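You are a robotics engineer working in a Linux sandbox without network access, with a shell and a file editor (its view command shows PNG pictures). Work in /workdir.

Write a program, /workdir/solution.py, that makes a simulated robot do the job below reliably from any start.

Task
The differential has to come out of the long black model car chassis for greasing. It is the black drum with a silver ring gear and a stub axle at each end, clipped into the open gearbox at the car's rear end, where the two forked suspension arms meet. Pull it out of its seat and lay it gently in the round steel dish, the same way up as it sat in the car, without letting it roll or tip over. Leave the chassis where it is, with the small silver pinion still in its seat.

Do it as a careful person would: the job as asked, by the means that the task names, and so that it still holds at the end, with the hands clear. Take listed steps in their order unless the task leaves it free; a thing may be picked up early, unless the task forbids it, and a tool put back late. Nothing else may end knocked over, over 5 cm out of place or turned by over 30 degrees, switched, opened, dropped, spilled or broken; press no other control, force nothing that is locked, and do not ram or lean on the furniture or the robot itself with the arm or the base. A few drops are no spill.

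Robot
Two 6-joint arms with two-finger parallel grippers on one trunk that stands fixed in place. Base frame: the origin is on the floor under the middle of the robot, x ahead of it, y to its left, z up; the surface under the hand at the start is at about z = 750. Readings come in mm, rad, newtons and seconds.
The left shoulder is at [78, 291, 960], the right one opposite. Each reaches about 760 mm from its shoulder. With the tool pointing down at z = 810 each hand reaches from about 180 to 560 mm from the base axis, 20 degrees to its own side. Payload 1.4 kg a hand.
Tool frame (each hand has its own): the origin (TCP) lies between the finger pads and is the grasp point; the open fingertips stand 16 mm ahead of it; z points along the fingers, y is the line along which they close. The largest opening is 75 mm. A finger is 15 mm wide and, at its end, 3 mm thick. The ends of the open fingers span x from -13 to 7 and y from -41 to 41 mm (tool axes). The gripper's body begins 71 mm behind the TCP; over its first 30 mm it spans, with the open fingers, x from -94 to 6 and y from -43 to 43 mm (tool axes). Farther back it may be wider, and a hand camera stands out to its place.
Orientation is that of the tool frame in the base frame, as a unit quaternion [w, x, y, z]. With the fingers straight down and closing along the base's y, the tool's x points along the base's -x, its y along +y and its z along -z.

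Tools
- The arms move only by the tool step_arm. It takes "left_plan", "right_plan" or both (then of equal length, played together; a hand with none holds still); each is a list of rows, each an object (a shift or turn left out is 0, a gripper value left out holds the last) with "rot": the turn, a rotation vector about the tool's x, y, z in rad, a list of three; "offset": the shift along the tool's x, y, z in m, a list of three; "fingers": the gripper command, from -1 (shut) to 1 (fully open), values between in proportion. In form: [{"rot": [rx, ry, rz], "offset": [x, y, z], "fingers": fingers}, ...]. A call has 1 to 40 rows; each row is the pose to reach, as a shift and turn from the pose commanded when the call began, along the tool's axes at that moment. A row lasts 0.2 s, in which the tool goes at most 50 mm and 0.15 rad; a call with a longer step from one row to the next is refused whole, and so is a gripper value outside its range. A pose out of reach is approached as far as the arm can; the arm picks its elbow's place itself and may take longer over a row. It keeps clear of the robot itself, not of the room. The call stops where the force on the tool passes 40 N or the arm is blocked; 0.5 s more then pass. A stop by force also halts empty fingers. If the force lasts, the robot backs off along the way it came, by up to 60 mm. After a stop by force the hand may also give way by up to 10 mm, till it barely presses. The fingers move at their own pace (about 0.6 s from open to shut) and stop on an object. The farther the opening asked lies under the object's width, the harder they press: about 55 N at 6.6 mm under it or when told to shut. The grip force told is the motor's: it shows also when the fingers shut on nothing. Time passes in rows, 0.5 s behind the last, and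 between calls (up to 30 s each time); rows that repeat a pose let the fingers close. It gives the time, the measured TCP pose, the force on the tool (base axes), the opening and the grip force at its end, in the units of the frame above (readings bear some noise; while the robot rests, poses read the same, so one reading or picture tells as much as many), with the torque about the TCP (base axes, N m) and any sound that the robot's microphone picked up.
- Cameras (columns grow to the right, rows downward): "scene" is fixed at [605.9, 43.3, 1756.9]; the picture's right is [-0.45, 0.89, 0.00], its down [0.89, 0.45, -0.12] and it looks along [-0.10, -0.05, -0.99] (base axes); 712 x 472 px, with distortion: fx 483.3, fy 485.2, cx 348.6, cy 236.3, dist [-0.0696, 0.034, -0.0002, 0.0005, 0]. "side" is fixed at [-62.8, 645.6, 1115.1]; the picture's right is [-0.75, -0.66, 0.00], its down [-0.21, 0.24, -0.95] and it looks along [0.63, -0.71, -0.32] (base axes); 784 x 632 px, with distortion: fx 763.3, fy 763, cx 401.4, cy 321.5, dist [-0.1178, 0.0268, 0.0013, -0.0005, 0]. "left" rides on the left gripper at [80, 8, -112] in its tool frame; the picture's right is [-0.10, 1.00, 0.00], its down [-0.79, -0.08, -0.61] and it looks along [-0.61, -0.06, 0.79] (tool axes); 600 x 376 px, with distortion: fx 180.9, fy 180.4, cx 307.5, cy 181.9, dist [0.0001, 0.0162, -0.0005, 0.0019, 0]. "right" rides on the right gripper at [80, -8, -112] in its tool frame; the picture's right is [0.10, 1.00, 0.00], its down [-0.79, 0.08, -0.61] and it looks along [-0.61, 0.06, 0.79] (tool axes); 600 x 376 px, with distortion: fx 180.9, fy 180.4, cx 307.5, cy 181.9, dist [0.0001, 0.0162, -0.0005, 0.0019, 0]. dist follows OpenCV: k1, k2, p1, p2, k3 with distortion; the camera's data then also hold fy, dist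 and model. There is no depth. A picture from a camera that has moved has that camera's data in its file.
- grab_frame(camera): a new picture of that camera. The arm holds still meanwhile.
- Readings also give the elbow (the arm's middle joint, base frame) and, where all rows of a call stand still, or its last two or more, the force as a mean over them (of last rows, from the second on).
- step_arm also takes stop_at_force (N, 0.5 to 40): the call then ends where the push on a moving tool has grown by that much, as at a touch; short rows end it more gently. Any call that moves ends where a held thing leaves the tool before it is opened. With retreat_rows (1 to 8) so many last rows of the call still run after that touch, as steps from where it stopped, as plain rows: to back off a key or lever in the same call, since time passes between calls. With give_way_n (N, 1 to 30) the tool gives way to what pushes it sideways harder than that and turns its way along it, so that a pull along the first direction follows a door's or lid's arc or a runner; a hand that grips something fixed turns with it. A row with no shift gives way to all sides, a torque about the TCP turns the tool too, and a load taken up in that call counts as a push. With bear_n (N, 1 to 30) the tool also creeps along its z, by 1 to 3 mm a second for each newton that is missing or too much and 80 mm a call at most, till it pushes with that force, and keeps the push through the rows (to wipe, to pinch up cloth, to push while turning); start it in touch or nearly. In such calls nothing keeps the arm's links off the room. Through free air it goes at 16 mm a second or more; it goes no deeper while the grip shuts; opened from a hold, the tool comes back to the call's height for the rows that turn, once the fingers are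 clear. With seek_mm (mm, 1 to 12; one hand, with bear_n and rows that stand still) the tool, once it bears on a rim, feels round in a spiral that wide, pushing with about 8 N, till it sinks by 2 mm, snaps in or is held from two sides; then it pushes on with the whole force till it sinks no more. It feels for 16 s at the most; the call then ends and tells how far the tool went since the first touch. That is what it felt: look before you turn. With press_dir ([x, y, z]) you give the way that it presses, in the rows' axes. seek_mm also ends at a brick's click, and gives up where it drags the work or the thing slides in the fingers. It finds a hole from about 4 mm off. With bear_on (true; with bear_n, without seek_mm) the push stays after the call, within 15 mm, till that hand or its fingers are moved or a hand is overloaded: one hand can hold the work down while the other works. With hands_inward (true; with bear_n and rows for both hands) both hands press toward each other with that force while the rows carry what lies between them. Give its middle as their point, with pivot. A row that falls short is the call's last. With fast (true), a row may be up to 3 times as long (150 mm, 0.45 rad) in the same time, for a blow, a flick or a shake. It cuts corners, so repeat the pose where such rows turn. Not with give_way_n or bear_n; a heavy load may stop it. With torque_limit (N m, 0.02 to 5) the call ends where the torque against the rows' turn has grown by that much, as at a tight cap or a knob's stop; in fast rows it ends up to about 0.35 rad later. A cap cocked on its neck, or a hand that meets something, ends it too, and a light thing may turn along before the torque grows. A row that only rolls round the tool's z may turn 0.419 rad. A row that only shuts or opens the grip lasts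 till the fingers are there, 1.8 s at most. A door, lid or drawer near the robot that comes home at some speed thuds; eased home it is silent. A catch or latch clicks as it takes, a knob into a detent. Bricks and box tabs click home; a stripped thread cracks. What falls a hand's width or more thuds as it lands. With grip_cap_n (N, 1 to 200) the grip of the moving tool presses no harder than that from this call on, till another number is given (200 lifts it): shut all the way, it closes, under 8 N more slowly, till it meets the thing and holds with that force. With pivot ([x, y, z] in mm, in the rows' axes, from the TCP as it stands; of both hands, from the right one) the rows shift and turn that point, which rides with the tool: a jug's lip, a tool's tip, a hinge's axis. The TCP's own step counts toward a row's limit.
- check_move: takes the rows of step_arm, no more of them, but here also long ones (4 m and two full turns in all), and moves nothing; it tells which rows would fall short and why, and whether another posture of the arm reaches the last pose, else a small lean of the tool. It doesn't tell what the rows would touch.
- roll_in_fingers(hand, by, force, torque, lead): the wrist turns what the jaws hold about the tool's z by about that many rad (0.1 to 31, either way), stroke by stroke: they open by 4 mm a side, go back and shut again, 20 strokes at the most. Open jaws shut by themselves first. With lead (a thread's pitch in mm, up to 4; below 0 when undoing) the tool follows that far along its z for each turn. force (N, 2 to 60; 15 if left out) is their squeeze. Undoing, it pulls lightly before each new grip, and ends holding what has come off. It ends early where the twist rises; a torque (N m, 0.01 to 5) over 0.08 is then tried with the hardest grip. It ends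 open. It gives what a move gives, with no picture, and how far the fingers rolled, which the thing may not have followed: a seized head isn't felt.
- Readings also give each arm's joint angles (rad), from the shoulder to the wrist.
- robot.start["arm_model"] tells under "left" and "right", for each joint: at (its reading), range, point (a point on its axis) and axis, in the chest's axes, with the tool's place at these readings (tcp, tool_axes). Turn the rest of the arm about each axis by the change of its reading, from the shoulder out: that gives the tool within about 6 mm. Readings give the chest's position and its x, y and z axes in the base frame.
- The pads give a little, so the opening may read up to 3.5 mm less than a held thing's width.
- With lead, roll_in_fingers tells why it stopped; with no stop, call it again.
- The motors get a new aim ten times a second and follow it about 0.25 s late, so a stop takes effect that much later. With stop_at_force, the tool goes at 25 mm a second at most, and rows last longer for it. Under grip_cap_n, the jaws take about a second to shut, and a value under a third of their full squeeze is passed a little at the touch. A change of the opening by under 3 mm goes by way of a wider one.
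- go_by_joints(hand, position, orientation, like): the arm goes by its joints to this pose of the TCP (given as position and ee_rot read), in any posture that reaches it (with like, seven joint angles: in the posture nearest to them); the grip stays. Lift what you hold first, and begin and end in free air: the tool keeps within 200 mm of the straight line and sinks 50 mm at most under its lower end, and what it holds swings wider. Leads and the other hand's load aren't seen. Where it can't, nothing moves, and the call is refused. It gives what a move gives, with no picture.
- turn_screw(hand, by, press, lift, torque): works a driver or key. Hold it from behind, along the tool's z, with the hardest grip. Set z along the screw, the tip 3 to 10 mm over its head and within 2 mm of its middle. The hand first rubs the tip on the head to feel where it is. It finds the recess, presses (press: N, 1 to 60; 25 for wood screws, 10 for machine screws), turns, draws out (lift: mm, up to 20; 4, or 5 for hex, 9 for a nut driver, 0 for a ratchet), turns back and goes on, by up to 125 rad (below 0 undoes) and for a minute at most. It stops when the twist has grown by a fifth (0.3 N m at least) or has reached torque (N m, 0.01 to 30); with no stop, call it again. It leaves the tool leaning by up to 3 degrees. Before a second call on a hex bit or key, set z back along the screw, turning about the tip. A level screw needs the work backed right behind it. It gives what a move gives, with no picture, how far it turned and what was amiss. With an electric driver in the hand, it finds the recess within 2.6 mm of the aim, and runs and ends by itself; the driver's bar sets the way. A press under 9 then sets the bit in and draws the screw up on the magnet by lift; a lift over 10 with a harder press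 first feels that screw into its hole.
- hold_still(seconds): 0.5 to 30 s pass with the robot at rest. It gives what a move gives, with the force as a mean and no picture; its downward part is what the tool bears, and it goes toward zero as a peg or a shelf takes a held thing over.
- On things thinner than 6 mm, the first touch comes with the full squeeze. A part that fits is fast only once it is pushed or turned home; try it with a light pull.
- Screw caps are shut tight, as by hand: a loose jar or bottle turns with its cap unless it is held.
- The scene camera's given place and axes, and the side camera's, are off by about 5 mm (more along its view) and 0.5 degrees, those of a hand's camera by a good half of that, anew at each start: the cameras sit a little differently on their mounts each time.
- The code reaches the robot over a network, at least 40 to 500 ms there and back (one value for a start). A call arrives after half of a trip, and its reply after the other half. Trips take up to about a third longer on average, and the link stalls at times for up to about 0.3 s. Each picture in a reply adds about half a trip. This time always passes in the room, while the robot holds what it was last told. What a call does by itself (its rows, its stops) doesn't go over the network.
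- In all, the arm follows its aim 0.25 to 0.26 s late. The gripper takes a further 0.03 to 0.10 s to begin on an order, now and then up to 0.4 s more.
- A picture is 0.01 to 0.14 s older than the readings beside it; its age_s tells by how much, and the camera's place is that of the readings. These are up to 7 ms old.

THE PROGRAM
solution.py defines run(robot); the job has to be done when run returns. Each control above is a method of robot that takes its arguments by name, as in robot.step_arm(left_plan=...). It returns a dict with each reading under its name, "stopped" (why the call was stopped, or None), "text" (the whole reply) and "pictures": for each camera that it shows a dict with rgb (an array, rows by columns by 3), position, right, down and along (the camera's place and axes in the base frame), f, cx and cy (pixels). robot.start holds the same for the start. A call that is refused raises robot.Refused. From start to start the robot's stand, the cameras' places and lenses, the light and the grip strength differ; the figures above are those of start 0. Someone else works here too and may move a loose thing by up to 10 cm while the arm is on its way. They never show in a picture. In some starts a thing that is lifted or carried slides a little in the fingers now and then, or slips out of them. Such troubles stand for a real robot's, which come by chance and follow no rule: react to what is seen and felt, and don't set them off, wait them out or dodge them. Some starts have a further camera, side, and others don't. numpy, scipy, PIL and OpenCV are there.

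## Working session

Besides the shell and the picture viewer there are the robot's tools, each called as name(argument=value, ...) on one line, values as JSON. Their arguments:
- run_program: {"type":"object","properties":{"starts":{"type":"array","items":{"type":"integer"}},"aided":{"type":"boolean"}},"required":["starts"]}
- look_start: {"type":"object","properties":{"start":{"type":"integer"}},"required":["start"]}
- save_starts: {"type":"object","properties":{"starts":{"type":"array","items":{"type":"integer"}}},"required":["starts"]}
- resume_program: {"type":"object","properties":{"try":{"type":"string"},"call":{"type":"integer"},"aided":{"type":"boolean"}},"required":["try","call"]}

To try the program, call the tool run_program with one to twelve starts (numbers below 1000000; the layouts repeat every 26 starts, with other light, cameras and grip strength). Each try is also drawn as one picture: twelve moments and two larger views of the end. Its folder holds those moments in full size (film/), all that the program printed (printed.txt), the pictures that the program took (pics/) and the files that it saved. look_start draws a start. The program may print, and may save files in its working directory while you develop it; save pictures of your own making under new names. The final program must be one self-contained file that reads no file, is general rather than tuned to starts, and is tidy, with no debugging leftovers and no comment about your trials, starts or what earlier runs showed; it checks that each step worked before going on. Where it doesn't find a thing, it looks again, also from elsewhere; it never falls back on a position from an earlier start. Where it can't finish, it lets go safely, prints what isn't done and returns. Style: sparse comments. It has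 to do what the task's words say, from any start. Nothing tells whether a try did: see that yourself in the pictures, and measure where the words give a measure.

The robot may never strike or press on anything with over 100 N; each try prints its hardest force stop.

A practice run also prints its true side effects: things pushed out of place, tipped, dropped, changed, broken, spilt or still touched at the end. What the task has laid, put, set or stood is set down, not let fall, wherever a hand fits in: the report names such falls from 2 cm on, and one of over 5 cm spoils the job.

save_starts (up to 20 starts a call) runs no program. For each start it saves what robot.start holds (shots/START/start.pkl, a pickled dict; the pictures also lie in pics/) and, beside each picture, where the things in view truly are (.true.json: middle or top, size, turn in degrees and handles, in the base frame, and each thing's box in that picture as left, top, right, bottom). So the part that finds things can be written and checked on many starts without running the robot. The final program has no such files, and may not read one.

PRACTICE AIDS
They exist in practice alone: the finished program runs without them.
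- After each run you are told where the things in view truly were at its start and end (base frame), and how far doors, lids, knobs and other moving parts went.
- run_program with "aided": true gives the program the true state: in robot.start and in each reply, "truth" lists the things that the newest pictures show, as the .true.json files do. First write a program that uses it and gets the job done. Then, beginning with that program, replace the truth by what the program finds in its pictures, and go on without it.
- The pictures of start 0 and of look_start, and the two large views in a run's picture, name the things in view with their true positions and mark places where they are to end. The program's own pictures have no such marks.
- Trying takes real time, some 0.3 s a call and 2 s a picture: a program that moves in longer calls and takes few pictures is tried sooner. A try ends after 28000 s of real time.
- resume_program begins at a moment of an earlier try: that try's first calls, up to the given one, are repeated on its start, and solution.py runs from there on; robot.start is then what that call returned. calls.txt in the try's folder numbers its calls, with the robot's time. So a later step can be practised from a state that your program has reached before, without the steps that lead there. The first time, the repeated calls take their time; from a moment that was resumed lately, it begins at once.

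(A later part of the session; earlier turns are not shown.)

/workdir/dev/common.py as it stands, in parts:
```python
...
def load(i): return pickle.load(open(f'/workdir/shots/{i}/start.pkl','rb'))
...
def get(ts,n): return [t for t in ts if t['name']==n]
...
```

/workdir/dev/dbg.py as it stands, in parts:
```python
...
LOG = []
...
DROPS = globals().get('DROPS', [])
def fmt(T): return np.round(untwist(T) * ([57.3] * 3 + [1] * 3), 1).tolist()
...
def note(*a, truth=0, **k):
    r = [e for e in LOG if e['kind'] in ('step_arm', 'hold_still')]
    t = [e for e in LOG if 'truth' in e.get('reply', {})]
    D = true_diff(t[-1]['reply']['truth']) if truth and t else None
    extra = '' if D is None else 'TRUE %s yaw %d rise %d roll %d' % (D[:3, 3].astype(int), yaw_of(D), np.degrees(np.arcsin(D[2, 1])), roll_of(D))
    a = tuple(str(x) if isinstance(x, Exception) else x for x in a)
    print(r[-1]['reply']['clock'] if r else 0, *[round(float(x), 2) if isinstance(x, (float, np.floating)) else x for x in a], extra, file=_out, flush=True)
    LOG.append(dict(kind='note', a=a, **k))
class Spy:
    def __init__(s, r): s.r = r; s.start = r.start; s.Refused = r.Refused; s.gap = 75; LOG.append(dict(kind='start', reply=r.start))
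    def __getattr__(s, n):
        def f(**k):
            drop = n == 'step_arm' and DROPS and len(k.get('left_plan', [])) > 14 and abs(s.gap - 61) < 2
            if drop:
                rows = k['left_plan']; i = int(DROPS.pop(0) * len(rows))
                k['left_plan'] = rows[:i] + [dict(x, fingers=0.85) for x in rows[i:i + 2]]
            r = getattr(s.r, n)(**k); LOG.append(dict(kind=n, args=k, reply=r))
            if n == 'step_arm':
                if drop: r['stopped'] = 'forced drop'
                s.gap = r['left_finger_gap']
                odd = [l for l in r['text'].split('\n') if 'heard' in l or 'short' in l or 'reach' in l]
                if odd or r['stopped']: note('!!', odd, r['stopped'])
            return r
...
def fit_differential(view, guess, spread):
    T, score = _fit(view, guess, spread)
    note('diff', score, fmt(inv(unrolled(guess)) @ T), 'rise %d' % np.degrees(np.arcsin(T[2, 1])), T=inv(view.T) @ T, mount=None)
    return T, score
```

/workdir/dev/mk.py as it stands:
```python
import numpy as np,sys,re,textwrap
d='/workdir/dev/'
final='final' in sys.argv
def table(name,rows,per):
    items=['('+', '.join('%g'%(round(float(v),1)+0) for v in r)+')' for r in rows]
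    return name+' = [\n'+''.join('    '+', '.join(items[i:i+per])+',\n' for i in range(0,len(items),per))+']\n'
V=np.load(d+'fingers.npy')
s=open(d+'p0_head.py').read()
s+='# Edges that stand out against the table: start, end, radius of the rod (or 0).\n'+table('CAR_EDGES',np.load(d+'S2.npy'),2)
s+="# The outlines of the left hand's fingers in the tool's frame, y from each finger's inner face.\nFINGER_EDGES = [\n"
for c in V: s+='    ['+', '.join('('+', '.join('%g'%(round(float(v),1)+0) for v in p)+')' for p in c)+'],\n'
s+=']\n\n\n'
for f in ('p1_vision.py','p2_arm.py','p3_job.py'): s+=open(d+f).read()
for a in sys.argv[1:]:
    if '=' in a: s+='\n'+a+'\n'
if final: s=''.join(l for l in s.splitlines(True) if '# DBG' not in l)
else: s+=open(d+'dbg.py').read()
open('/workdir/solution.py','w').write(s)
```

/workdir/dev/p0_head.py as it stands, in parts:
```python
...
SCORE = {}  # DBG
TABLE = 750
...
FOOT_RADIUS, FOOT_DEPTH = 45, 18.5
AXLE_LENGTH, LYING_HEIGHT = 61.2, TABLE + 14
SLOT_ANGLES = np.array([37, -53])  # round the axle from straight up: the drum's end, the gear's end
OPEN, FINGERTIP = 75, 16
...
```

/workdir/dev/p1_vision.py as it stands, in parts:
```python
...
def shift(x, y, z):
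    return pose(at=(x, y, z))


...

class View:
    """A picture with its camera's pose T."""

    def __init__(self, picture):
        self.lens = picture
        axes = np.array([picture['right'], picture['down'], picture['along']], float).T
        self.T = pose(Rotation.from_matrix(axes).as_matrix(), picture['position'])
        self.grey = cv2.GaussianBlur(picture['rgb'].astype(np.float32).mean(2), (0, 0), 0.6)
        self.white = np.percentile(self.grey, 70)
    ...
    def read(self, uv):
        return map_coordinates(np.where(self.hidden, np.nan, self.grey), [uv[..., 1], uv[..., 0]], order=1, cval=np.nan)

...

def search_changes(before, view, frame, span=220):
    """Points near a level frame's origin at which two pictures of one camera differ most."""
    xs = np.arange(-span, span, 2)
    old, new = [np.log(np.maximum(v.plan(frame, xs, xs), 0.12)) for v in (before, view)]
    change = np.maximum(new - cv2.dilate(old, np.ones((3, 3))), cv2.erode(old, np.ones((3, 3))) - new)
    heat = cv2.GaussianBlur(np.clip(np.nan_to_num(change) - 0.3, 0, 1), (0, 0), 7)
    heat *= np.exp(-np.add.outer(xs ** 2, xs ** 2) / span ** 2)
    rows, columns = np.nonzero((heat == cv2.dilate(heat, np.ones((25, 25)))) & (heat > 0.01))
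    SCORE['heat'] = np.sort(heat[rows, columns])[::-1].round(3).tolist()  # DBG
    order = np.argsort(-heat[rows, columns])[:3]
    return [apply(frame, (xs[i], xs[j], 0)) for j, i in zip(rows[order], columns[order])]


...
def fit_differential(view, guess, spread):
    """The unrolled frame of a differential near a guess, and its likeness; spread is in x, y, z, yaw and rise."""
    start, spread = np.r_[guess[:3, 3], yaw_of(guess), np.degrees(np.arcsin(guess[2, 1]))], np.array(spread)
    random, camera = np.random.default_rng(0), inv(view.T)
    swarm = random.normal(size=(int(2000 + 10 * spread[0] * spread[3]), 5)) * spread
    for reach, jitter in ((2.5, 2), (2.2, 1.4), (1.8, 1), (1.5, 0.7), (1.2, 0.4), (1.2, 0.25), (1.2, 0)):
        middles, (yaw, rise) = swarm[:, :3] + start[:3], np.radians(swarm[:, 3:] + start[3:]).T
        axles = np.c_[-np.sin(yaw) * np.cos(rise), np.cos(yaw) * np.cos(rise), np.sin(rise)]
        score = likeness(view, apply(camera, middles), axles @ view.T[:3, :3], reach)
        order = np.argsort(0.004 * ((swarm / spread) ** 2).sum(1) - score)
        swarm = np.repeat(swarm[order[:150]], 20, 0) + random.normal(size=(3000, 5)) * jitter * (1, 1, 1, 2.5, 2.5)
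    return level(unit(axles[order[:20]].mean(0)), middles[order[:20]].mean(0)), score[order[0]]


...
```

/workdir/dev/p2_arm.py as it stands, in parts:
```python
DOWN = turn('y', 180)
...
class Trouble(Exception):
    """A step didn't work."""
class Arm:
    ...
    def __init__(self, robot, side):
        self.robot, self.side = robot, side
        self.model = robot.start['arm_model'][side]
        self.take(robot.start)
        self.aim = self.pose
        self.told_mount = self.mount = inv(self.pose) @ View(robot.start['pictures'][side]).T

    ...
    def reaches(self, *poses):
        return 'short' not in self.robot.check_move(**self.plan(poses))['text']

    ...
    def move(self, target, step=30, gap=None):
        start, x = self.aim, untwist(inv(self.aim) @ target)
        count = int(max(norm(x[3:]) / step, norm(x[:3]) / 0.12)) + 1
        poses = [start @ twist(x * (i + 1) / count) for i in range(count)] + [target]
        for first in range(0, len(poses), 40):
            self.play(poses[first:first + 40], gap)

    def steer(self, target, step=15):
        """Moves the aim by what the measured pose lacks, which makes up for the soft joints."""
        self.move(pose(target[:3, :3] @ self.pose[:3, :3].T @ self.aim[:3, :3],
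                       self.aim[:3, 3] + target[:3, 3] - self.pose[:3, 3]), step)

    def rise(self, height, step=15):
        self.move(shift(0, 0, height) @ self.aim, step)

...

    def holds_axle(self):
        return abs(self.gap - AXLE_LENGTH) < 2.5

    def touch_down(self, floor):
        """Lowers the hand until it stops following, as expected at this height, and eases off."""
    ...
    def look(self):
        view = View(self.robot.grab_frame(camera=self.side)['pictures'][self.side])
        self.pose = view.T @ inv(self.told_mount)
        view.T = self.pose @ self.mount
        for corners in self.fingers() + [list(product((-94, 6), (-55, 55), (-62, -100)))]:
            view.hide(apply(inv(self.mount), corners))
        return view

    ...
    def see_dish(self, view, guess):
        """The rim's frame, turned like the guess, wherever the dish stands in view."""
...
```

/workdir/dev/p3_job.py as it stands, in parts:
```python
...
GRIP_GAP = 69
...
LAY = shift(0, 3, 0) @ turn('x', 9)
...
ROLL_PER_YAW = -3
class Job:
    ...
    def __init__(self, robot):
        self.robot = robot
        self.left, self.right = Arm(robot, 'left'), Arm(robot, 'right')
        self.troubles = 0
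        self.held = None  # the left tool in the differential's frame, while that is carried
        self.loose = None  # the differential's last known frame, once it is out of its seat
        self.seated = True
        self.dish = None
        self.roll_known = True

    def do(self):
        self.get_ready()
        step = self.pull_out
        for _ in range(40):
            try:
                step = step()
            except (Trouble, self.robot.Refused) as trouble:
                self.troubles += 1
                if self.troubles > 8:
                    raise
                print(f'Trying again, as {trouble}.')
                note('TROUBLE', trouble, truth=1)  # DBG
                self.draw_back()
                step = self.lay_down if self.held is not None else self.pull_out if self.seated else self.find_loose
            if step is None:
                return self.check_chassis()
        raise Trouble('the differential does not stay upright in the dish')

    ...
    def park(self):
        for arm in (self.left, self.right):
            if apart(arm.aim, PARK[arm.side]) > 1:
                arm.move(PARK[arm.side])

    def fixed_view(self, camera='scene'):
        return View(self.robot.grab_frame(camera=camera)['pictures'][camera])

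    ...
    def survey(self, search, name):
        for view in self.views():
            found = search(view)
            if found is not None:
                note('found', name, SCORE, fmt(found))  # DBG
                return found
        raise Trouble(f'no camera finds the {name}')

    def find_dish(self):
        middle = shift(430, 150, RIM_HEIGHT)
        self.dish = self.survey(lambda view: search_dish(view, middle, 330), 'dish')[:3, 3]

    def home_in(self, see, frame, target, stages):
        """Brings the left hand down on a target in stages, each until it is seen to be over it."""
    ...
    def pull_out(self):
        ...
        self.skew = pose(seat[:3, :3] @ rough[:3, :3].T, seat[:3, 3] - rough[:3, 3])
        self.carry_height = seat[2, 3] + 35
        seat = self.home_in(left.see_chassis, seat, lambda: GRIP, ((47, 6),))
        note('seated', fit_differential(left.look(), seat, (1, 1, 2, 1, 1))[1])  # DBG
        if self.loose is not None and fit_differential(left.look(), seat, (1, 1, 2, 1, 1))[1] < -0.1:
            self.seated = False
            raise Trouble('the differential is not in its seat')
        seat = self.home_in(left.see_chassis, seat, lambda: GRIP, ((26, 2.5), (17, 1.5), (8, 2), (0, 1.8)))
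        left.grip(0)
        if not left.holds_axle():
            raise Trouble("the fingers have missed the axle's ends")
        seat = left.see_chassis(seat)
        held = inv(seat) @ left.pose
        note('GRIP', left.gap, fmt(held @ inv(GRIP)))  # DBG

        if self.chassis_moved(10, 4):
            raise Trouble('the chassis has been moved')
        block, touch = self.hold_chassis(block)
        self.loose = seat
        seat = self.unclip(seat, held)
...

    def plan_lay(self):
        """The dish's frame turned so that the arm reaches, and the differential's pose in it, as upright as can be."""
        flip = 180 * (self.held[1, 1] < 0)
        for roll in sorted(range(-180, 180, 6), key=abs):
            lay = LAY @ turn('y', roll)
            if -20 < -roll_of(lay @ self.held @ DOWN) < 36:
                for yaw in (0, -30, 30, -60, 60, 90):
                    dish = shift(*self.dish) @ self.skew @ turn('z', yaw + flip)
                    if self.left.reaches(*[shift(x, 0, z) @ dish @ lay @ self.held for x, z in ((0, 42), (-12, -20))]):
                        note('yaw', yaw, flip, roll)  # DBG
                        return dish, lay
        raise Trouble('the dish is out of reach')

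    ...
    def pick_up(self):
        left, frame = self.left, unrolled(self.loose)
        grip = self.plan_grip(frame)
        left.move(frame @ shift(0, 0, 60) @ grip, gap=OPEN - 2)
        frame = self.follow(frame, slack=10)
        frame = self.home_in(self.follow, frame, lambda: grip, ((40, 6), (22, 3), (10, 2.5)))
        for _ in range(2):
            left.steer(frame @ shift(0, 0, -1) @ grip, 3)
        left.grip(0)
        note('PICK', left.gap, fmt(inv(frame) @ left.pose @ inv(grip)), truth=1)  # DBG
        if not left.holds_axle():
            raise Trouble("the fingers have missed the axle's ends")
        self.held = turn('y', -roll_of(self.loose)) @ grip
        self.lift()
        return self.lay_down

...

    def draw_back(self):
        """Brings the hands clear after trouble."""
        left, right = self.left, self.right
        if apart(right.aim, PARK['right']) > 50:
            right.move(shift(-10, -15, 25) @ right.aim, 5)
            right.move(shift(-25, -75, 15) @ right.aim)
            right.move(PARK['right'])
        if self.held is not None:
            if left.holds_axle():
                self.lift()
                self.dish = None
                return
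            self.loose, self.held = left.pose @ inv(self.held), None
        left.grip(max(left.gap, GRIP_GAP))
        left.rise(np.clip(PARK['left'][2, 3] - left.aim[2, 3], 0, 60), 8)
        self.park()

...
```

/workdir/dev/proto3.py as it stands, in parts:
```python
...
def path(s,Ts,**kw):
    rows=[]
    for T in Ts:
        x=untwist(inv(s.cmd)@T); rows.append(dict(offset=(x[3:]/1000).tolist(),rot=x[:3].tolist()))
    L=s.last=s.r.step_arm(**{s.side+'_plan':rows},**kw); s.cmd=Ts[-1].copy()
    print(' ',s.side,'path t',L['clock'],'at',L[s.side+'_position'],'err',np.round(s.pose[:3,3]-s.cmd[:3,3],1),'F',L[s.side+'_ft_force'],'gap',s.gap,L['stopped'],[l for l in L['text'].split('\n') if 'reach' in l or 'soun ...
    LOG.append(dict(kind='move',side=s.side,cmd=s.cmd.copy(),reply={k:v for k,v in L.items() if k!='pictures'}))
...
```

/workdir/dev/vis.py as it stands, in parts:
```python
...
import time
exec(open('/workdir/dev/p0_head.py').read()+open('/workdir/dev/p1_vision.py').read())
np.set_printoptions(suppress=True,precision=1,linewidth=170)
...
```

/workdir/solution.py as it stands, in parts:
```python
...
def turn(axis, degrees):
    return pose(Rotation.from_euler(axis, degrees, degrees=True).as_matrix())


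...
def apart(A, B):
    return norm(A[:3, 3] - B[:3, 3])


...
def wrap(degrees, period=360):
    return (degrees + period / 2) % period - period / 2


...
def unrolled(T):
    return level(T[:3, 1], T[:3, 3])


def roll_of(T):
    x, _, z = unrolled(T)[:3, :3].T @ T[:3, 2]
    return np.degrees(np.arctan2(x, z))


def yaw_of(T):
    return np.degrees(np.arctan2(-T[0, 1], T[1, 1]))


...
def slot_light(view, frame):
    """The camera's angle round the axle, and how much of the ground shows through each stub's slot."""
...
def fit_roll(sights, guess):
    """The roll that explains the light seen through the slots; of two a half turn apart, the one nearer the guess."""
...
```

```bash
cd /workdir/dev; cp p3_job.py p3_b.py; cp p2_arm.py p2_b.py; cp p1_vision.py p1_b.py; python3 - <<'E'
import re
s=open('p1_vision.py').read()
s=s.replace('''class View:''','''def rise_of(T):
    return np.degrees(np.arcsin(T[2, 1]))


class View:''',1)
s=s.replace("np.degrees(np.arcsin(guess[2, 1]))","rise_of(guess)")
s=s.replace('''def search_changes(''','''def search_clearing(view):
    """A point on the bare table, in easy reach of the left hand and clear of everything, or None."""
    xs, ys = np.arange(230, 620, 2), np.arange(-50, 500, 2)
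    plan = np.maximum(view.plan(shift(0, 0, TABLE), xs, ys), 0.01)
    slope = np.hypot(*np.gradient(cv2.GaussianBlur(np.log(plan), (0, 0), 1)))
    room = 2 * cv2.distanceTransform(np.pad((slope < 0.03) & (plan > 0.4), 1).astype(np.uint8), cv2.DIST_L2, 5)[1:-1, 1:-1]
    score = np.minimum(room, 75) - 0.2 * np.hypot(2 * (xs - 420), ys[:, None] - 230)
    j, i = np.unravel_index(score.argmax(), score.shape)
    SCORE['room'] = room[j, i]  # DBG
    return np.array([xs[i], ys[j], LYING_HEIGHT]) if room[j, i] > 45 else None


def search_changes(''',1)
open('p1_vision.py','w').write(s)
E
cat > t.py <<'E'
from vis import *
import glob,os
for r in sorted(glob.glob('/workdir/runs/01[456]*')+glob.glob('/workdir/runs/02[12]*')):
    r=os.path.basename(r)
    L=pickle.load(open(f'/workdir/runs/{r}/log.pkl','rb'))
    sc=[e for e in L if e['kind']=='grab_frame' and e['args']['camera']=='scene']
    v=View(sc[0]['reply']['pictures']['scene'])
    d=get(L[0]['reply']['truth'],'steel parts dish')
    p=search_clearing(v); rm=SCORE['room']
    sd=L[0]['reply']['pictures'].get('side')
    print(r,p,round(rm),d[0]['centre'] if d else None, search_clearing(View(sd)) if sd else '')
E
python3 t.py
```

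```text
014_start1 [426 244 764] 76 [280.0, 200.0, 760.0] [420 230 764]
014_start2 [462 264 764] 76 [330.0, 200.0, 760.0] [456 244 764]
014_start3 [472 232 764] 74 [330.0, 250.0, 760.0] [464 300 764]
014_start4 [420 230 764] 82 [280.0, 200.0, 760.0] [440 260 764]
015_start10 [426 234 764] 76 [280.0, 200.0, 760.0] [454 260 764]
015_start11 [458 254 764] 75 [330.0, 200.0, 760.0] [462 284 764]
015_start12 [422 232 764] 76 [280.0, 200.0, 760.0] [424 242 764]
015_start5 [420 310 764] 66 [330.0, 200.0, 760.0] [470 256 764]
015_start6 [460 296 764] 75 [330.0, 250.0, 760.0] [468 302 764]
015_start7 [426 238 764] 76 [280.0, 200.0, 760.0] [422 236 764]
015_start8 [440 278 764] 69 [330.0, 200.0, 760.0] [386 380 764]
015_start9 [460 288 764] 75 [330.0, 250.0, 760.0] [462 294 764]
016_start12 [422 232 764] 76 [280.0, 200.0, 760.0] [424 242 764]
016_start13 [464 254 764] 74 [330.0, 200.0, 760.0] [400 402 764]
016_start14 [420 230 764] 90 [280.0, 200.0, 760.0] [454 272 764]
016_start15 [454 248 764] 76 [330.0, 200.0, 760.0] [434 272 764]
016_start16 [430 238 764] 75 [280.0, 200.0, 760.0] [422 230 764]
016_start17 [454 254 764] 75 [330.0, 200.0, 760.0] [482 260 764]
016_start18 [426 230 764] 75 [280.0, 200.0, 760.0] [422 230 764]
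016_start19 [456 264 764] 75 [330.0, 200.0, 760.0] [454 246 764]
016_start20 [468 256 764] 75 [330.0, 200.0, 760.0] [466 248 764]
016_start7 [426 238 764] 76 [280.0, 200.0, 760.0] [422 236 764]
021_start12 [422 232 764] 76 [280.0, 200.0, 760.0] [424 242 764]
021_start19 [456 264 764] 75 [330.0, 200.0, 760.0] [454 246 764]
021_start4 [420 230 764] 82 [280.0, 200.0, 760.0] [440 260 764]
022_start19 [456 264 764] 75 [330.0, 200.0, 760.0] [454 246 764]
```

```bash
cd /workdir/dev; python3 - <<'E'
s=open('p2_arm.py').read()
s=s.replace('''    def holds_axle(self):
        return abs(self.gap - AXLE_LENGTH) < 2.5
''','''    def clasp(self, widths):
        """Shuts the fingers on something whose width lies in this range."""
        self.widths = widths
        self.grip(0)
        if not self.holds():
            raise Trouble('the fingers have missed their hold')

    def holds(self):
        return self.widths[0] < self.gap < self.widths[1]
''')
s=s.replace('''        self.aim = self.pose
        self.told_mount''','''        self.aim, self.widths = self.pose, (0, 0)
        self.told_mount''')
open('p2_arm.py','w').write(s)
s=open('p0_head.py').read()
s=s.replace("AXLE_LENGTH, LYING_HEIGHT = 61.2, TABLE + 14\n","LYING_HEIGHT, LYING_RISE = TABLE + 14, 17\nALONG_AXLE, ACROSS_GEAR = (58.7, 63.7), (17, 36)  # the openings of a good grip\n")
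open('p0_head.py','w').write(s)

s=open('p3_job.py').read()
s=s.replace('''        left.grip(0)
        if not left.holds_axle():
            raise Trouble("the fingers have missed the axle's ends")
        seat = left''','''        left.clasp(ALONG_AXLE)
        seat = left''')
s=s.replace('holds_axle()','holds()')
s=s.replace('''        self.dish = None
        self.roll_known = True
''','''        self.dish = self.clearing = None
''')
s=s.replace("step = self.lay_down if self.held is not None else self.pull_out if self.seated else self.find_loose","step = self.put_down() if self.held is not None else self.pull_out if self.seated else self.find_loose")
a=s.index('    def plan_lay(self)'); b=s.index('    def draw_back(self)')
s=s[:a]+'''    def best_lay(self):
        """The pose nearest to upright in which the hand can put the differential down."""
        for roll in sorted(range(-180, 180, 3), key=abs):
            x, y, z = np.degrees(np.arcsin(np.clip((LAY @ turn('y', roll) @ self.held)[2, :3], -1, 1)))
            if -36 < x < 20 and abs(y) < 12 and z < 0:
                return LAY @ turn('y', roll)
        raise Trouble('the differential sits askew in the fingers')

    def put_down(self):
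        """The step that fits the present grip: into the dish only if it ends upright there."""
        upright = self.left.widths == ALONG_AXLE and abs(roll_of(self.best_lay())) < 7
        return self.lay_down if upright else self.set_aside

    def carry(self, place):
        """Carries the differential over a place; gives that place's frame, turned so that the arm reaches."""
        left, lay = self.left, self.best_lay()
        for yaw, flip in product((0, -30, 30, -60, 60, 90), (0, 180)):
            frame = shift(*place) @ self.skew @ turn('z', yaw + flip)
            target = frame @ lay @ self.held
            if -70 < yaw_of(target) < 110 and left.reaches(shift(0, 0, 42) @ target, shift(-12, 0, -20) @ target):
                note('yaw', yaw, flip, roll_of(lay))  # DBG
                near = apart(frame, left.pose @ inv(self.held)) < 40
                height = frame[2, 3] + 16 if near else self.carry_height
                self.lift(height)
                left.steer(shift(0, 0, height - frame[2, 3]) @ target, 9)
                return frame
        raise Trouble('the place to put the differential is out of reach')

    def lift(self, height):
        for _ in range(2):
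            lack = height - (self.left.pose @ inv(self.held))[2, 3]
            if lack > 3:
                self.left.rise(lack, 6)

    def let_go(self):
        """Opens the fingers and draws them away, on the side that the differential does not tip to."""
        left = self.left
        self.loose, self.held = left.pose @ inv(self.held), None
        left.grip(min(left.gap + 16, OPEN))
        left.move(shift(*(-3 * self.loose[:3, 1] + (0, 0, 14))) @ left.aim, 3)
        left.rise(40)

    def see_laid(self, view):
        seen, score = fit_differential(view, self.loose @ turn('x', 8), (7, 7, 4, 25, 5))
        if score < 0.3:
            raise Trouble('the differential is not where it was laid')
        self.came_to_rest(seen)

    def lay_down(self):
        left = self.left
        if self.dish is None:
            self.find_dish()
        dish, lay = self.see_dish(self.carry(self.dish)), self.best_lay()
        dish = self.home_in(self.see_dish, dish, lambda: lay @ self.held, ((28, 6), (14, 3), (6, 3)))
        left.touch_down((dish @ lay @ self.held)[2, 3])
        dish = self.see_dish(dish)
        laid = inv(dish) @ left.pose @ inv(self.held)
        note('laid', fmt(laid), truth=1)  # DBG
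        if norm(laid[:2, 3]) > 16 or laid[2, 3] > 8:
            raise Trouble("the differential has not come down on the dish's floor")
        self.let_go()

        view = left.look()
        dish = left.see_dish(view, dish)
        self.see_laid(view)
        inside = (inv(dish) @ self.loose)[:3, 3]
        if norm(inside[:2]) > 25 or inside[2] > 8 or abs(roll_of(self.loose)) > 36:
            raise Trouble('the differential has rolled away')
        left.rise(30)
        self.park()
        return None

    def came_to_rest(self, frame):
        """Reckons how far the differential has rolled since it was let go."""
        rolled = ROLL_PER_YAW * wrap(yaw_of(frame) - yaw_of(self.loose))
        self.loose = frame @ turn('y', roll_of(self.loose) + rolled)
        note('rest', fmt(frame), 'rolled', rolled, roll_of(self.loose), truth=1)  # DBG

    def follow(self, frame, view=None, slack=4):
        seen, score = fit_differential(view or self.left.look(), frame, (slack, slack, slack, 4, 4))
        if score < 0.05:
            raise Trouble('the left camera has lost the differential')
        self.loose = seen @ turn('y', roll_of(self.loose))
        return seen

    def find_loose(self):
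        """Looks for the differential where the scene has changed since the start."""
        left = self.left
        self.robot.hold_still(seconds=2)
        last = np.r_[self.loose[:2, 3] - self.skew[:2, 3], LYING_HEIGHT + 5]
        places = search_changes(self.before, self.fixed_view(), shift(*last))
        note('changes', np.round(places).tolist(), SCORE['heat'], truth=1)  # DBG
        if self.clearing is None:
            self.clearing = self.survey(search_clearing, 'room on the table')
        best = (None, 0.12)
        for yaw, place in product((0, -50), places + [last]):
            guess = shift(*place + self.skew[:3, 3])
            above = guess @ turn('z', yaw) @ shift(0, 0, 80 + 10 * (self.troubles % 2)) @ DOWN
            if best[1] < 0.4 and left.reaches(above):
                left.move(above, gap=OPEN)
                found = fit_differential(left.look(), guess @ turn('x', LYING_RISE), (16, 16, 12, 180, 15))
                best = max(best, found, key=lambda f: f[1])
        if best[0] is None:
            self.seated = True
            raise Trouble('the differential is not to be found')
        self.came_to_rest(best[0])
        self.dish = None
        return self.fetch

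    def pick_up(self, grips, gap, widths):
        """Takes the loose differential with the first of these grips that the arm reaches."""
        left, frame = self.left, unrolled(self.loose)
        for grip in grips:
            target = frame @ grip
            if -100 < yaw_of(target) < 110 and left.reaches(shift(0, 0, 50) @ target, shift(-10, 0, -12) @ target):
                break
        else:
            raise Trouble('the differential lies out of reach')
        note('plan grip', fmt(target @ DOWN))  # DBG
        left.move(shift(0, 0, 65) @ target, gap=gap)
        frame = self.follow(frame, slack=14)
        frame = self.home_in(self.follow, frame, lambda: grip, ((40, 6), (22, 3), (10, 2.5)))
        for _ in range(2):
            left.steer(shift(0, 0, -1) @ frame @ grip, 3)
        try:  # DBG
            left.clasp(widths)
        finally: note('PICK', left.gap, fmt(inv(frame) @ left.pose @ inv(grip)), truth=1)  # DBG
        self.held = turn('y', -roll_of(self.loose)) @ grip
        return self.put_down()

    def fetch(self):
        """Takes the differential across its gear, which needs the least room around it."""
        yaw, plumb = yaw_of(self.loose), turn('x', -rise_of(self.loose))
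        sides = sorted((90, -90), key=lambda side: abs(wrap(yaw + side)))
        grips = [shift(0, 6, 0) @ plumb @ turn('z', side) @ turn('y', -lean) @ DOWN @ shift(3, 0, -10)
                 for lean in (0, 14, -14) for side in sides]
        return self.pick_up(grips, 47, ACROSS_GEAR)

    def set_aside(self):
        """Puts the differential on the bare table, as far toward upright as the wrist turns, for a new grip."""
        left = self.left
        target = self.carry(self.clearing) @ self.best_lay() @ self.held
        for _ in range(2):
            left.steer(shift(0, 0, 14) @ target, 6)
        left.touch_down(target[2, 3])
        note('aside', fmt(inv(target) @ left.pose), truth=1)  # DBG
        self.let_go()
        self.see_laid(left.look())
        self.read_roll()
        return self.regrip

    def read_roll(self):
        """Passes the camera over the lying differential to look through the slots in its stubs."""
        left, frame, sights = self.left, unrolled(self.loose), []
        flip = turn('z', 180 * (abs(wrap(yaw_of(frame))) > 90))
        for lean, x in ((34, -30), (28, -22), (22, -15), (15, -5), (5, 0), (-5, 10), (-15, 20), (-15, 45), (-20, 65), (-20, 90)):
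            place = frame @ flip @ shift(x, 0, 44) @ turn('y', -lean) @ DOWN
            if left.reaches(place):
                left.move(place, 20, OPEN)
                view = left.look()
                frame = self.follow(frame, view, 6)
                sights.append(slot_light(view, frame))
        self.loose = frame @ turn('y', fit_roll(sights, roll_of(self.loose)))
        note('ROLL', roll_of(self.loose), truth=1)  # DBG
        note('sights', [(round(a), round(100 * np.nan_to_num(l[0], nan=-1)), round(100 * np.nan_to_num(l[1], nan=-1))) for a, l in sights])  # DBG

    def regrip(self):
        """Takes the axle's ends with the wrist leaning so that it has room to turn the differential upright."""
        flip = 180 * (abs(wrap(yaw_of(self.loose))) > 90)
        best = 8 - roll_of(self.loose) / 2 * (-1 if flip else 1)
        leans = sorted(range(-16, 33, 6), key=lambda lean: abs(lean - best))
        grips = [turn('z', flip) @ turn('y', -lean) @ DOWN @ shift(0, 0, -10) for lean in leans]
        return self.pick_up(grips, OPEN - 2, ALONG_AXLE)

'''+s[b:]
s=s.replace('''                self.lift()
                self.dish = None''','''                self.lift(self.carry_height)
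                self.dish = None''')
s=s.replace("left.grip(max(left.gap, GRIP_GAP))","left.grip(max(left.gap, min(left.widths[1] + 6, GRIP_GAP)))")
open('p3_job.py','w').write(s)

s=open('dbg.py').read()
s=s.replace("s.gap = 75; LOG","s.gap = 75; s.drops = [DROPS[int(r.start['left_position'][0] * 10 + r.start['right_position'][0] * 10) % len(DROPS)]] if DROPS else []; LOG")
s=s.replace("drop = n == 'step_arm' and DROPS and","drop = n == 'step_arm' and s.drops and").replace("int(DROPS.pop(0) * len(rows))","int(s.drops.pop(0) * len(rows)); note('DROP at', i, 'of', len(rows))")
open('dbg.py','w').write(s)
E
python3 mk.py "DROPS=[0.55,0.5,0.6]" && python3 -c "import ast;ast.parse(open('/workdir/solution.py').read())"; grep -n "DROPS" /workdir/solution.py
```

```text
989:DROPS=[0.55,0.5,0.6]
995:DROPS = globals().get('DROPS', [])
1011:    def __init__(s, r): s.r = r; s.start = r.start; s.Refused = r.Refused; s.gap = 75; s.drops = [DROPS[int(r.start['left_position'][0] * 10 + r.start['right_position'][0] * 10) % len(DROPS)]] if DROPS else []; LOG.append(dict(kind='start', reply=r.start))
```

run_program(starts=[21,22,23], aided=true)

```text
start 21: the program crashed; ended at 101 s after 62 calls; force stops 0; side effects: none; picture: runs/023_start21/film.png
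truly, at the start (base frame, mm): model car chassis middle [642.0, 20.0, 766.0], turned -90.0 degrees; steel parts dish middle [330.0, 200.0, 760.0], turned -90.0 degrees; steel washer middle [348.0, 222.0, 755.0], turned -90.0 degrees; steel washer middle [327.0, 226.0, 755.0], turned -50.0 degrees; right suspension arm middle [452.0, -28.0, 779.0], turned to -0.0 degrees (shut 0.0, open 22.0); left suspension arm middle [453.0, 67.0, 777.0], turned to -0.0 degrees (shut 0.0, open 22.0); differential middle [456.0, 22.0, 782.0], turned -90.0 degrees; crown gear middle [456.0, 25.0, 782.0], turned to -0.0 degrees (shut 0.0, open 360.0); pinion shaft middle [481.0, 21.0, 782.0], turned to -0.0 degrees (shut 0.0, open 360.0); pinion in its bearings middle [482.0, 21.0, 782.0], turned -90.0 degrees; small screwdriver middle [535.0, 364.0, 758.0], turned 7.0 degrees; 2 mm black hex key middle [600.0, 125.0, 751.0], turned -102.0 degrees; 3 mm silver hex key middle [512.0, 409.0, 751.0], turned -10.0 degrees; white cap middle [610.0, 311.0, 758.0], turned 39.0 degrees; thread lock tube middle [629.0, 288.0, 756.0], turned 39.0 degrees; drive shaft middle [528.0, -340.0, 753.0], turned -94.0 degrees
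truly, at the end (base frame, mm): model car chassis middle [642.0, 20.0, 766.0], turned -90.0 degrees; steel parts dish middle [330.0, 200.0, 760.0], turned -90.0 degrees; steel washer middle [327.0, 226.0, 755.0], turned -50.0 degrees; steel washer middle [348.0, 222.0, 755.0], turned -90.0 degrees; small screwdriver middle [535.0, 364.0, 758.0], turned 7.0 degrees; 3 mm silver hex key middle [512.0, 409.0, 751.0], turned -10.0 degrees; right suspension arm middle [451.0, -29.0, 779.0], turned to -0.0 degrees (shut 0.0, open 22.0); crown gear middle [392.0, 103.0, 765.0], turned to 6.8 degrees (shut 0.0, open 360.0); differential middle [392.0, 100.0, 764.0], turned -98.0 degrees; wheel nut middle [465.0, -415.0, 780.0], turned -70.0 degrees; hub carrier middle [468.0, -414.0, 766.0], turned -70.0 degrees; pinion shaft middle [481.0, 21.0, 782.0], turned to 0.1 degrees (shut 0.0, open 360.0); pinion in its bearings middle [482.0, 21.0, 782.0], turned -90.0 degrees; drive shaft middle [528.0, -340.0, 753.0], turned -94.0 degrees; left suspension arm middle [453.0, 67.0, 777.0], turned to -0.0 degrees (shut 0.0, open 22.0); parts scale tare button middle [479.0, 595.0, 769.0], slid to -0.0 (shut 0.0, open 2.0)
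truly, parts that move: right suspension arm turns from 0 (shut) to 22 (open) degrees: -0 at the start, -0 to -0 on the way, -0 at the end; left suspension arm turns from 0 (shut) to 22 (open) degrees: -0 at the start, -0 to -0 on the way, -0 at the end; crown gear turns from 0 (shut) to 360 (open) degrees: -0 at the start, -0.1 to 6.8 on the way, 6.8 at the end; pinion shaft turns from 0 (shut) to 360 (open) degrees: -0 at the start, -0 to 0.2 on the way, 0.1 at the end; parts scale tare button slides from 0 (shut) to 2 (open) mm: -0 at the start, -0 to -0 on the way, -0 at the end
Trying again, as the left arm stopped: forced drop.
Traceback (most recent call last):
  File "solution.py", line 1028, in run
    try: _run(Spy(robot))
         ~~~~^^^^^^^^^^^^
  File "solution.py", line 984, in run
    job.do()
    ~~~~~~^^
  File "solution.py", line 613, in do
    step = step()
  File "solution.py", line 875, in find_loose
    self.clearing = self.survey(search_clearing, 'room on the table')
                    ~~~~~~~~~~~^^^^^^^^^^^^^^^^^^^^^^^^^^^^^^^^^^^^^^
  File "solution.py", line 658, in survey
    note('found', name, SCORE, fmt(found))  # DBG
                               ~~~^^^^^^^
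  File "solution.py", line 996, in fmt
    def fmt(T): return np.round(untwist(T) * ([57.3] * 3 + [1] * 3), 1).tolist()
                                ~~~~~~~^^^
  File "solution.py", line 80, in untwist
    return np.r_[Rotation.from_matrix(T[:3, :3]).as_rotvec(), T[:3, 3]]
                                      ~^^^^^^^^
IndexError: too many indices for array: array is 1-dimensional, but 2 were indexed

start 22: the program crashed; ended at 78 s after 66 calls; force stops 0; side effects: none; picture: runs/023_start22/film.png
truly, at the start (base frame, mm): model car chassis middle [642.0, 20.0, 766.0], turned -90.0 degrees; steel parts dish middle [330.0, 200.0, 760.0], turned -90.0 degrees; steel washer middle [348.0, 222.0, 755.0], turned -90.0 degrees; steel washer middle [327.0, 226.0, 755.0], turned -50.0 degrees; left suspension arm middle [453.0, 67.0, 777.0], turned to -0.0 degrees (shut 0.0, open 22.0); right suspension arm middle [452.0, -29.0, 779.0], turned to -0.0 degrees (shut 0.0, open 22.0); crown gear middle [456.0, 25.0, 782.0], turned to -0.0 degrees (shut 0.0, open 360.0); differential middle [456.0, 22.0, 782.0], turned -90.0 degrees; pinion shaft middle [481.0, 21.0, 782.0], turned to -0.0 degrees (shut 0.0, open 360.0); pinion in its bearings middle [482.0, 21.0, 782.0], turned -90.0 degrees; small screwdriver middle [536.0, 364.0, 758.0], turned 7.0 degrees; drive shaft middle [528.0, -340.0, 753.0], turned -94.0 degrees; 3 mm silver hex key middle [512.0, 409.0, 751.0], turned -10.0 degrees; 2 mm black hex key middle [600.0, 125.0, 751.0], turned -102.0 degrees; wheel nut middle [465.0, -415.0, 780.0], turned -70.0 degrees; drive shaft middle [550.0, -340.0, 753.0], turned -84.0 degrees
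truly, at the end (base frame, mm): model car chassis middle [641.0, 20.0, 766.0], turned -90.0 degrees; steel parts dish middle [330.0, 200.0, 760.0], turned -90.0 degrees; steel washer middle [327.0, 226.0, 755.0], turned -50.0 degrees; steel washer middle [348.0, 222.0, 755.0], turned -90.0 degrees; small screwdriver middle [536.0, 364.0, 758.0], turned 7.0 degrees; 3 mm silver hex key middle [512.0, 409.0, 751.0], turned -10.0 degrees; crown gear middle [374.0, 111.0, 765.0], turned to 2.2 degrees (shut 0.0, open 360.0); differential middle [376.0, 111.0, 764.0], turned 10.0 degrees; right suspension arm middle [451.0, -28.0, 779.0], turned to -0.0 degrees (shut 0.0, open 22.0); hub carrier middle [468.0, -414.0, 766.0], turned -70.0 degrees; pinion shaft middle [481.0, 21.0, 782.0], turned to 1.7 degrees (shut 0.0, open 360.0); pinion in its bearings middle [482.0, 21.0, 782.0], turned -90.0 degrees; left suspension arm middle [452.0, 68.0, 777.0], turned to -0.0 degrees (shut 0.0, open 22.0); drive shaft middle [528.0, -340.0, 753.0], turned -94.0 degrees; white cap middle [610.0, 311.0, 758.0], turned 39.0 degrees; drive shaft middle [550.0, -340.0, 753.0], turned -84.0 degrees
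truly, parts that move: left suspension arm turns from 0 (shut) to 22 (open) degrees: -0 at the start, -0 to -0 on the way, -0 at the end; right suspension arm turns from 0 (shut) to 22 (open) degrees: -0 at the start, -0 to -0 on the way, -0 at the end; crown gear turns from 0 (shut) to 360 (open) degrees: -0 at the start, -1.1 to 4.7 on the way, 2.2 at the end; pinion shaft turns from 0 (shut) to 360 (open) degrees: -0 at the start, -0.2 to 1.7 on the way, 1.7 at the end; parts scale tare button slides from 0 (shut) to 2 (open) mm: -0 at the start, -0 to -0 on the way, -0 at the end
Trying again, as the left arm stopped: forced drop.
Traceback (most recent call last):
  File "solution.py", line 1028, in run
    try: _run(Spy(robot))
         ~~~~^^^^^^^^^^^^
  File "solution.py", line 984, in run
    job.do()
    ~~~~~~^^
  File "solution.py", line 613, in do
    step = step()
  File "solution.py", line 875, in find_loose
    self.clearing = self.survey(search_clearing, 'room on the table')
                    ~~~~~~~~~~~^^^^^^^^^^^^^^^^^^^^^^^^^^^^^^^^^^^^^^
  File "solution.py", line 658, in survey
    note('found', name, SCORE, fmt(found))  # DBG
                               ~~~^^^^^^^
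  File "solution.py", line 996, in fmt
    def fmt(T): return np.round(untwist(T) * ([57.3] * 3 + [1] * 3), 1).tolist()
                                ~~~~~~~^^^
  File "solution.py", line 80, in untwist
    return np.r_[Rotation.from_matrix(T[:3, :3]).as_rotvec(), T[:3, 3]]
                                      ~^^^^^^^^
IndexError: too many indices for array: array is 1-dimensional, but 2 were indexed

start 23: the program crashed; ended at 98 s after 64 calls; force stops 0; side effects: none; picture: runs/023_start23/film.png
truly, at the start (base frame, mm): model car chassis middle [642.0, 20.0, 766.0], turned -90.0 degrees; steel parts dish middle [330.0, 200.0, 760.0], turned -90.0 degrees; steel washer middle [348.0, 222.0, 755.0], turned -90.0 degrees; steel washer middle [327.0, 226.0, 755.0], turned -50.0 degrees; left suspension arm middle [453.0, 67.0, 777.0], turned to -0.0 degrees (shut 0.0, open 22.0); right suspension arm middle [452.0, -29.0, 779.0], turned to -0.0 degrees (shut 0.0, open 22.0); crown gear middle [456.0, 25.0, 782.0], turned to -0.0 degrees (shut 0.0, open 360.0); differential middle [456.0, 22.0, 782.0], turned -90.0 degrees; pinion shaft middle [481.0, 21.0, 782.0], turned to -0.0 degrees (shut 0.0, open 360.0); pinion in its bearings middle [482.0, 21.0, 782.0], turned -90.0 degrees; small screwdriver middle [536.0, 364.0, 758.0], turned 7.0 degrees; 2 mm black hex key middle [600.0, 125.0, 751.0], turned -102.0 degrees; 3 mm silver hex key middle [512.0, 409.0, 751.0], turned -10.0 degrees; white cap middle [610.0, 311.0, 758.0], turned 39.0 degrees; thread lock tube middle [629.0, 288.0, 756.0], turned 39.0 degrees; drive shaft middle [528.0, -340.0, 753.0], turned -94.0 degrees
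truly, at the end (base frame, mm): model car chassis middle [642.0, 20.0, 766.0], turned -90.0 degrees; steel parts dish middle [330.0, 200.0, 760.0], turned -90.0 degrees; steel washer middle [327.0, 226.0, 755.0], turned -50.0 degrees; steel washer middle [348.0, 222.0, 755.0], turned -90.0 degrees; small screwdriver middle [536.0, 364.0, 758.0], turned 7.0 degrees; 3 mm silver hex key middle [512.0, 409.0, 751.0], turned -10.0 degrees; right suspension arm middle [451.0, -29.0, 779.0], turned to -0.0 degrees (shut 0.0, open 22.0); crown gear middle [385.0, 107.0, 765.0], turned to -8.2 degrees (shut 0.0, open 360.0); differential middle [385.0, 104.0, 764.0], turned -91.0 degrees; wheel nut middle [465.0, -415.0, 780.0], turned -70.0 degrees; pinion shaft middle [481.0, 21.0, 782.0], turned to 0.3 degrees (shut 0.0, open 360.0); pinion in its bearings middle [482.0, 21.0, 782.0], turned -90.0 degrees; hub carrier middle [468.0, -414.0, 766.0], turned -70.0 degrees; drive shaft middle [528.0, -340.0, 753.0], turned -94.0 degrees; left suspension arm middle [453.0, 67.0, 777.0], turned to -0.0 degrees (shut 0.0, open 22.0); white cap middle [610.0, 311.0, 758.0], turned 39.0 degrees
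truly, parts that move: left suspension arm turns from 0 (shut) to 22 (open) degrees: -0 at the start, -0 to -0 on the way, -0 at the end; right suspension arm turns from 0 (shut) to 22 (open) degrees: -0 at the start, -0 to -0 on the way, -0 at the end; crown gear turns from 0 (shut) to 360 (open) degrees: -0 at the start, -8.2 to 6.8 on the way, -8.2 at the end; pinion shaft turns from 0 (shut) to 360 (open) degrees: -0 at the start, -0 to 0.3 on the way, 0.3 at the end; parts scale tare button slides from 0 (shut) to 2 (open) mm: -0 at the start, -0 to -0 on the way, -0 at the end
Trying again, as the left arm stopped: forced drop.
Traceback (most recent call last):
  File "solution.py", line 1028, in run
    try: _run(Spy(robot))
         ~~~~^^^^^^^^^^^^
  File "solution.py", line 984, in run
    job.do()
    ~~~~~~^^
  File "solution.py", line 613, in do
    step = step()
  File "solution.py", line 875, in find_loose
    self.clearing = self.survey(search_clearing, 'room on the table')
                    ~~~~~~~~~~~^^^^^^^^^^^^^^^^^^^^^^^^^^^^^^^^^^^^^^
  File "solution.py", line 658, in survey
    note('found', name, SCORE, fmt(found))  # DBG
                               ~~~^^^^^^^
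  File "solution.py", line 996, in fmt
    def fmt(T): return np.round(untwist(T) * ([57.3] * 3 + [1] * 3), 1).tolist()
                                ~~~~~~~^^^
  File "solution.py", line 80, in untwist
    return np.r_[Rotation.from_matrix(T[:3, :3]).as_rotvec(), T[:3, 3]]
                                      ~^^^^^^^^
IndexError: too many indices for array: array is 1-dimensional, but 2 were indexed
```

```bash
cd /workdir/dev; python3 - <<'E'
s=open('p1_vision.py').read()
s=s.replace('return np.array([xs[i], ys[j], LYING_HEIGHT]) if','return shift(xs[i], ys[j], LYING_HEIGHT) if').replace('"""A point on the bare table,','"""A frame on the bare table,')
open('p1_vision.py','w').write(s)
s=open('p3_job.py').read()
s=s.replace("'dish')[:3, 3]","'dish')").replace("frame = shift(*place) @ self.skew","frame = place @ self.skew")
open('p3_job.py','w').write(s)
E
python3 mk.py "DROPS=[0.55,0.5,0.6]"
```

```text
(no output)
```

run_program(starts=[19,22], aided=true)

```text
start 19: the program ran to its end; ended at 373 s after 256 calls; force stops 0; side effects: crown gear is still touched; picture: runs/024_start19/film.png
truly, at the start (base frame, mm): model car chassis middle [642.0, 20.0, 766.0], turned -90.0 degrees; steel parts dish middle [330.0, 200.0, 760.0], turned -90.0 degrees; right suspension arm middle [452.0, -28.0, 779.0], turned to -0.0 degrees (shut 0.0, open 22.0); differential middle [456.0, 22.0, 782.0], turned -90.0 degrees; crown gear middle [456.0, 25.0, 782.0], turned to -0.0 degrees (shut 0.0, open 360.0); pinion shaft middle [481.0, 21.0, 782.0], turned to -0.0 degrees (shut 0.0, open 360.0); pinion in its bearings middle [482.0, 21.0, 782.0], turned -90.0 degrees; steel washer middle [327.0, 226.0, 755.0], turned -50.0 degrees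; steel washer middle [348.0, 222.0, 755.0], turned -90.0 degrees; left suspension arm middle [453.0, 67.0, 777.0], turned to -0.0 degrees (shut 0.0, open 22.0); drive shaft middle [528.0, -340.0, 753.0], turned -94.0 degrees; wheel nut middle [465.0, -415.0, 780.0], turned -70.0 degrees; drive shaft middle [550.0, -340.0, 753.0], turned -84.0 degrees; small screwdriver middle [535.0, 364.0, 758.0], turned 7.0 degrees; hub carrier middle [468.0, -414.0, 766.0], turned -70.0 degrees; 2 mm black hex key middle [600.0, 125.0, 751.0], turned -102.0 degrees
truly, at the end (base frame, mm): model car chassis middle [640.0, 15.0, 766.0], turned -92.0 degrees; steel parts dish middle [330.0, 200.0, 760.0], turned -90.0 degrees; differential middle [333.0, 188.0, 819.0], turned -91.0 degrees; crown gear middle [333.0, 190.0, 819.0], turned to 6.3 degrees (shut 0.0, open 360.0); steel washer middle [348.0, 222.0, 755.0], turned -90.0 degrees; steel washer middle [327.0, 226.0, 755.0], turned -50.0 degrees; left suspension arm middle [453.0, 70.0, 777.0], turned to -0.0 degrees (shut 0.0, open 22.0); pinion shaft middle [480.0, 23.0, 782.0], turned to 17.8 degrees (shut 0.0, open 360.0); pinion in its bearings middle [481.0, 23.0, 782.0], turned -92.0 degrees; right suspension arm middle [448.0, -25.0, 779.0], turned to -0.0 degrees (shut 0.0, open 22.0); small screwdriver middle [535.0, 364.0, 758.0], turned 7.0 degrees; 2 mm black hex key middle [600.0, 125.0, 751.0], turned -102.0 degrees; 3 mm silver hex key middle [512.0, 409.0, 751.0], turned -10.0 degrees; wheel nut middle [465.0, -415.0, 780.0], turned -70.0 degrees; white cap middle [610.0, 311.0, 758.0], turned 39.0 degrees; hub carrier middle [468.0, -414.0, 766.0], turned -70.0 degrees
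truly, parts that move: right suspension arm turns from 0 (shut) to 22 (open) degrees: -0 at the start, -0 to -0 on the way, -0 at the end; crown gear turns from 0 (shut) to 360 (open) degrees: -0 at the start, -1.1 to 6.3 on the way, 6.3 at the end; pinion shaft turns from 0 (shut) to 360 (open) degrees: -0 at the start, -0.1 to 17.8 on the way, 17.8 at the end; left suspension arm turns from 0 (shut) to 22 (open) degrees: -0 at the start, -0 to -0 on the way, -0 at the end; parts scale tare button slides from 0 (shut) to 2 (open) mm: -0 at the start, -0 to -0 on the way, -0 at the end
Trying again, as the left arm stopped: forced drop.
Trying again, as the differential is not where it was laid.
Trying again, as the left camera has lost the dish.
Trying again, as the left camera has lost the dish.
Trying again, as the left camera has lost the dish.
Trying again, as the left camera has lost the dish.
Trying again, as the left camera has lost the dish.
Trying again, as the left camera has lost the dish.
Not done: the left camera has lost the dish.

start 22: the program ran to its end; ended at 293 s after 268 calls; force stops 0; side effects: differential tipped; picture: runs/024_start22/film.png
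truly, at the start (base frame, mm): model car chassis middle [642.0, 20.0, 766.0], turned -90.0 degrees; steel parts dish middle [330.0, 200.0, 760.0], turned -90.0 degrees; steel washer middle [348.0, 222.0, 755.0], turned -90.0 degrees; steel washer middle [327.0, 226.0, 755.0], turned -50.0 degrees; left suspension arm middle [453.0, 67.0, 777.0], turned to -0.0 degrees (shut 0.0, open 22.0); right suspension arm middle [452.0, -29.0, 779.0], turned to -0.0 degrees (shut 0.0, open 22.0); crown gear middle [456.0, 25.0, 782.0], turned to -0.0 degrees (shut 0.0, open 360.0); differential middle [456.0, 22.0, 782.0], turned -90.0 degrees; pinion shaft middle [481.0, 21.0, 782.0], turned to -0.0 degrees (shut 0.0, open 360.0); pinion in its bearings middle [482.0, 21.0, 782.0], turned -90.0 degrees; small screwdriver middle [536.0, 364.0, 758.0], turned 7.0 degrees; drive shaft middle [528.0, -340.0, 753.0], turned -94.0 degrees; 3 mm silver hex key middle [512.0, 409.0, 751.0], turned -10.0 degrees; 2 mm black hex key middle [600.0, 125.0, 751.0], turned -102.0 degrees; wheel nut middle [465.0, -415.0, 780.0], turned -70.0 degrees; drive shaft middle [550.0, -340.0, 753.0], turned -84.0 degrees
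truly, at the end (base frame, mm): model car chassis middle [642.0, 20.0, 766.0], turned -90.0 degrees; steel parts dish middle [329.0, 201.0, 760.0], turned -90.0 degrees; differential middle [455.0, 248.0, 764.0], turned -92.0 degrees; crown gear middle [455.0, 251.0, 765.0], turned to 4.6 degrees (shut 0.0, open 360.0); small screwdriver middle [536.0, 364.0, 758.0], turned 7.0 degrees; white cap middle [610.0, 311.0, 758.0], turned 39.0 degrees; 2 mm black hex key middle [600.0, 125.0, 751.0], turned -102.0 degrees; steel washer middle [348.0, 223.0, 755.0], turned -90.0 degrees; thread lock tube middle [629.0, 288.0, 756.0], turned 39.0 degrees; left suspension arm middle [453.0, 67.0, 777.0], turned to -0.0 degrees (shut 0.0, open 22.0); steel washer middle [327.0, 227.0, 755.0], turned -50.0 degrees; 3 mm silver hex key middle [512.0, 409.0, 751.0], turned -10.0 degrees; cocktail stick middle [673.0, 292.0, 751.0], turned -18.0 degrees; pinion in its bearings middle [482.0, 21.0, 782.0], turned -90.0 degrees; pinion shaft middle [481.0, 21.0, 782.0], turned to -0.3 degrees (shut 0.0, open 360.0); drive cup middle [704.0, 182.0, 756.0], turned 47.0 degrees
truly, parts that move: left suspension arm turns from 0 (shut) to 22 (open) degrees: -0 at the start, -0 to -0 on the way, -0 at the end; right suspension arm turns from 0 (shut) to 22 (open) degrees: -0 at the start, -0 to -0 on the way, -0 at the end; crown gear turns from 0 (shut) to 360 (open) degrees: -0 at the start, -2.6 to 4.6 on the way, 4.6 at the end; pinion shaft turns from 0 (shut) to 360 (open) degrees: -0 at the start, -0.4 to -0 on the way, -0.3 at the end; parts scale tare button slides from 0 (shut) to 2 (open) mm: -0 at the start, -0 to -0 on the way, -0 at the end
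Trying again, as the left arm stopped: forced drop.
Trying again, as the left arm stopped: stopped in row 7 (left hand): the held thing left the tool; the commanded pose is now the measured one.
Trying again, as the left arm stopped: out of reach.
Not done: the left arm stopped: out of reach.
```

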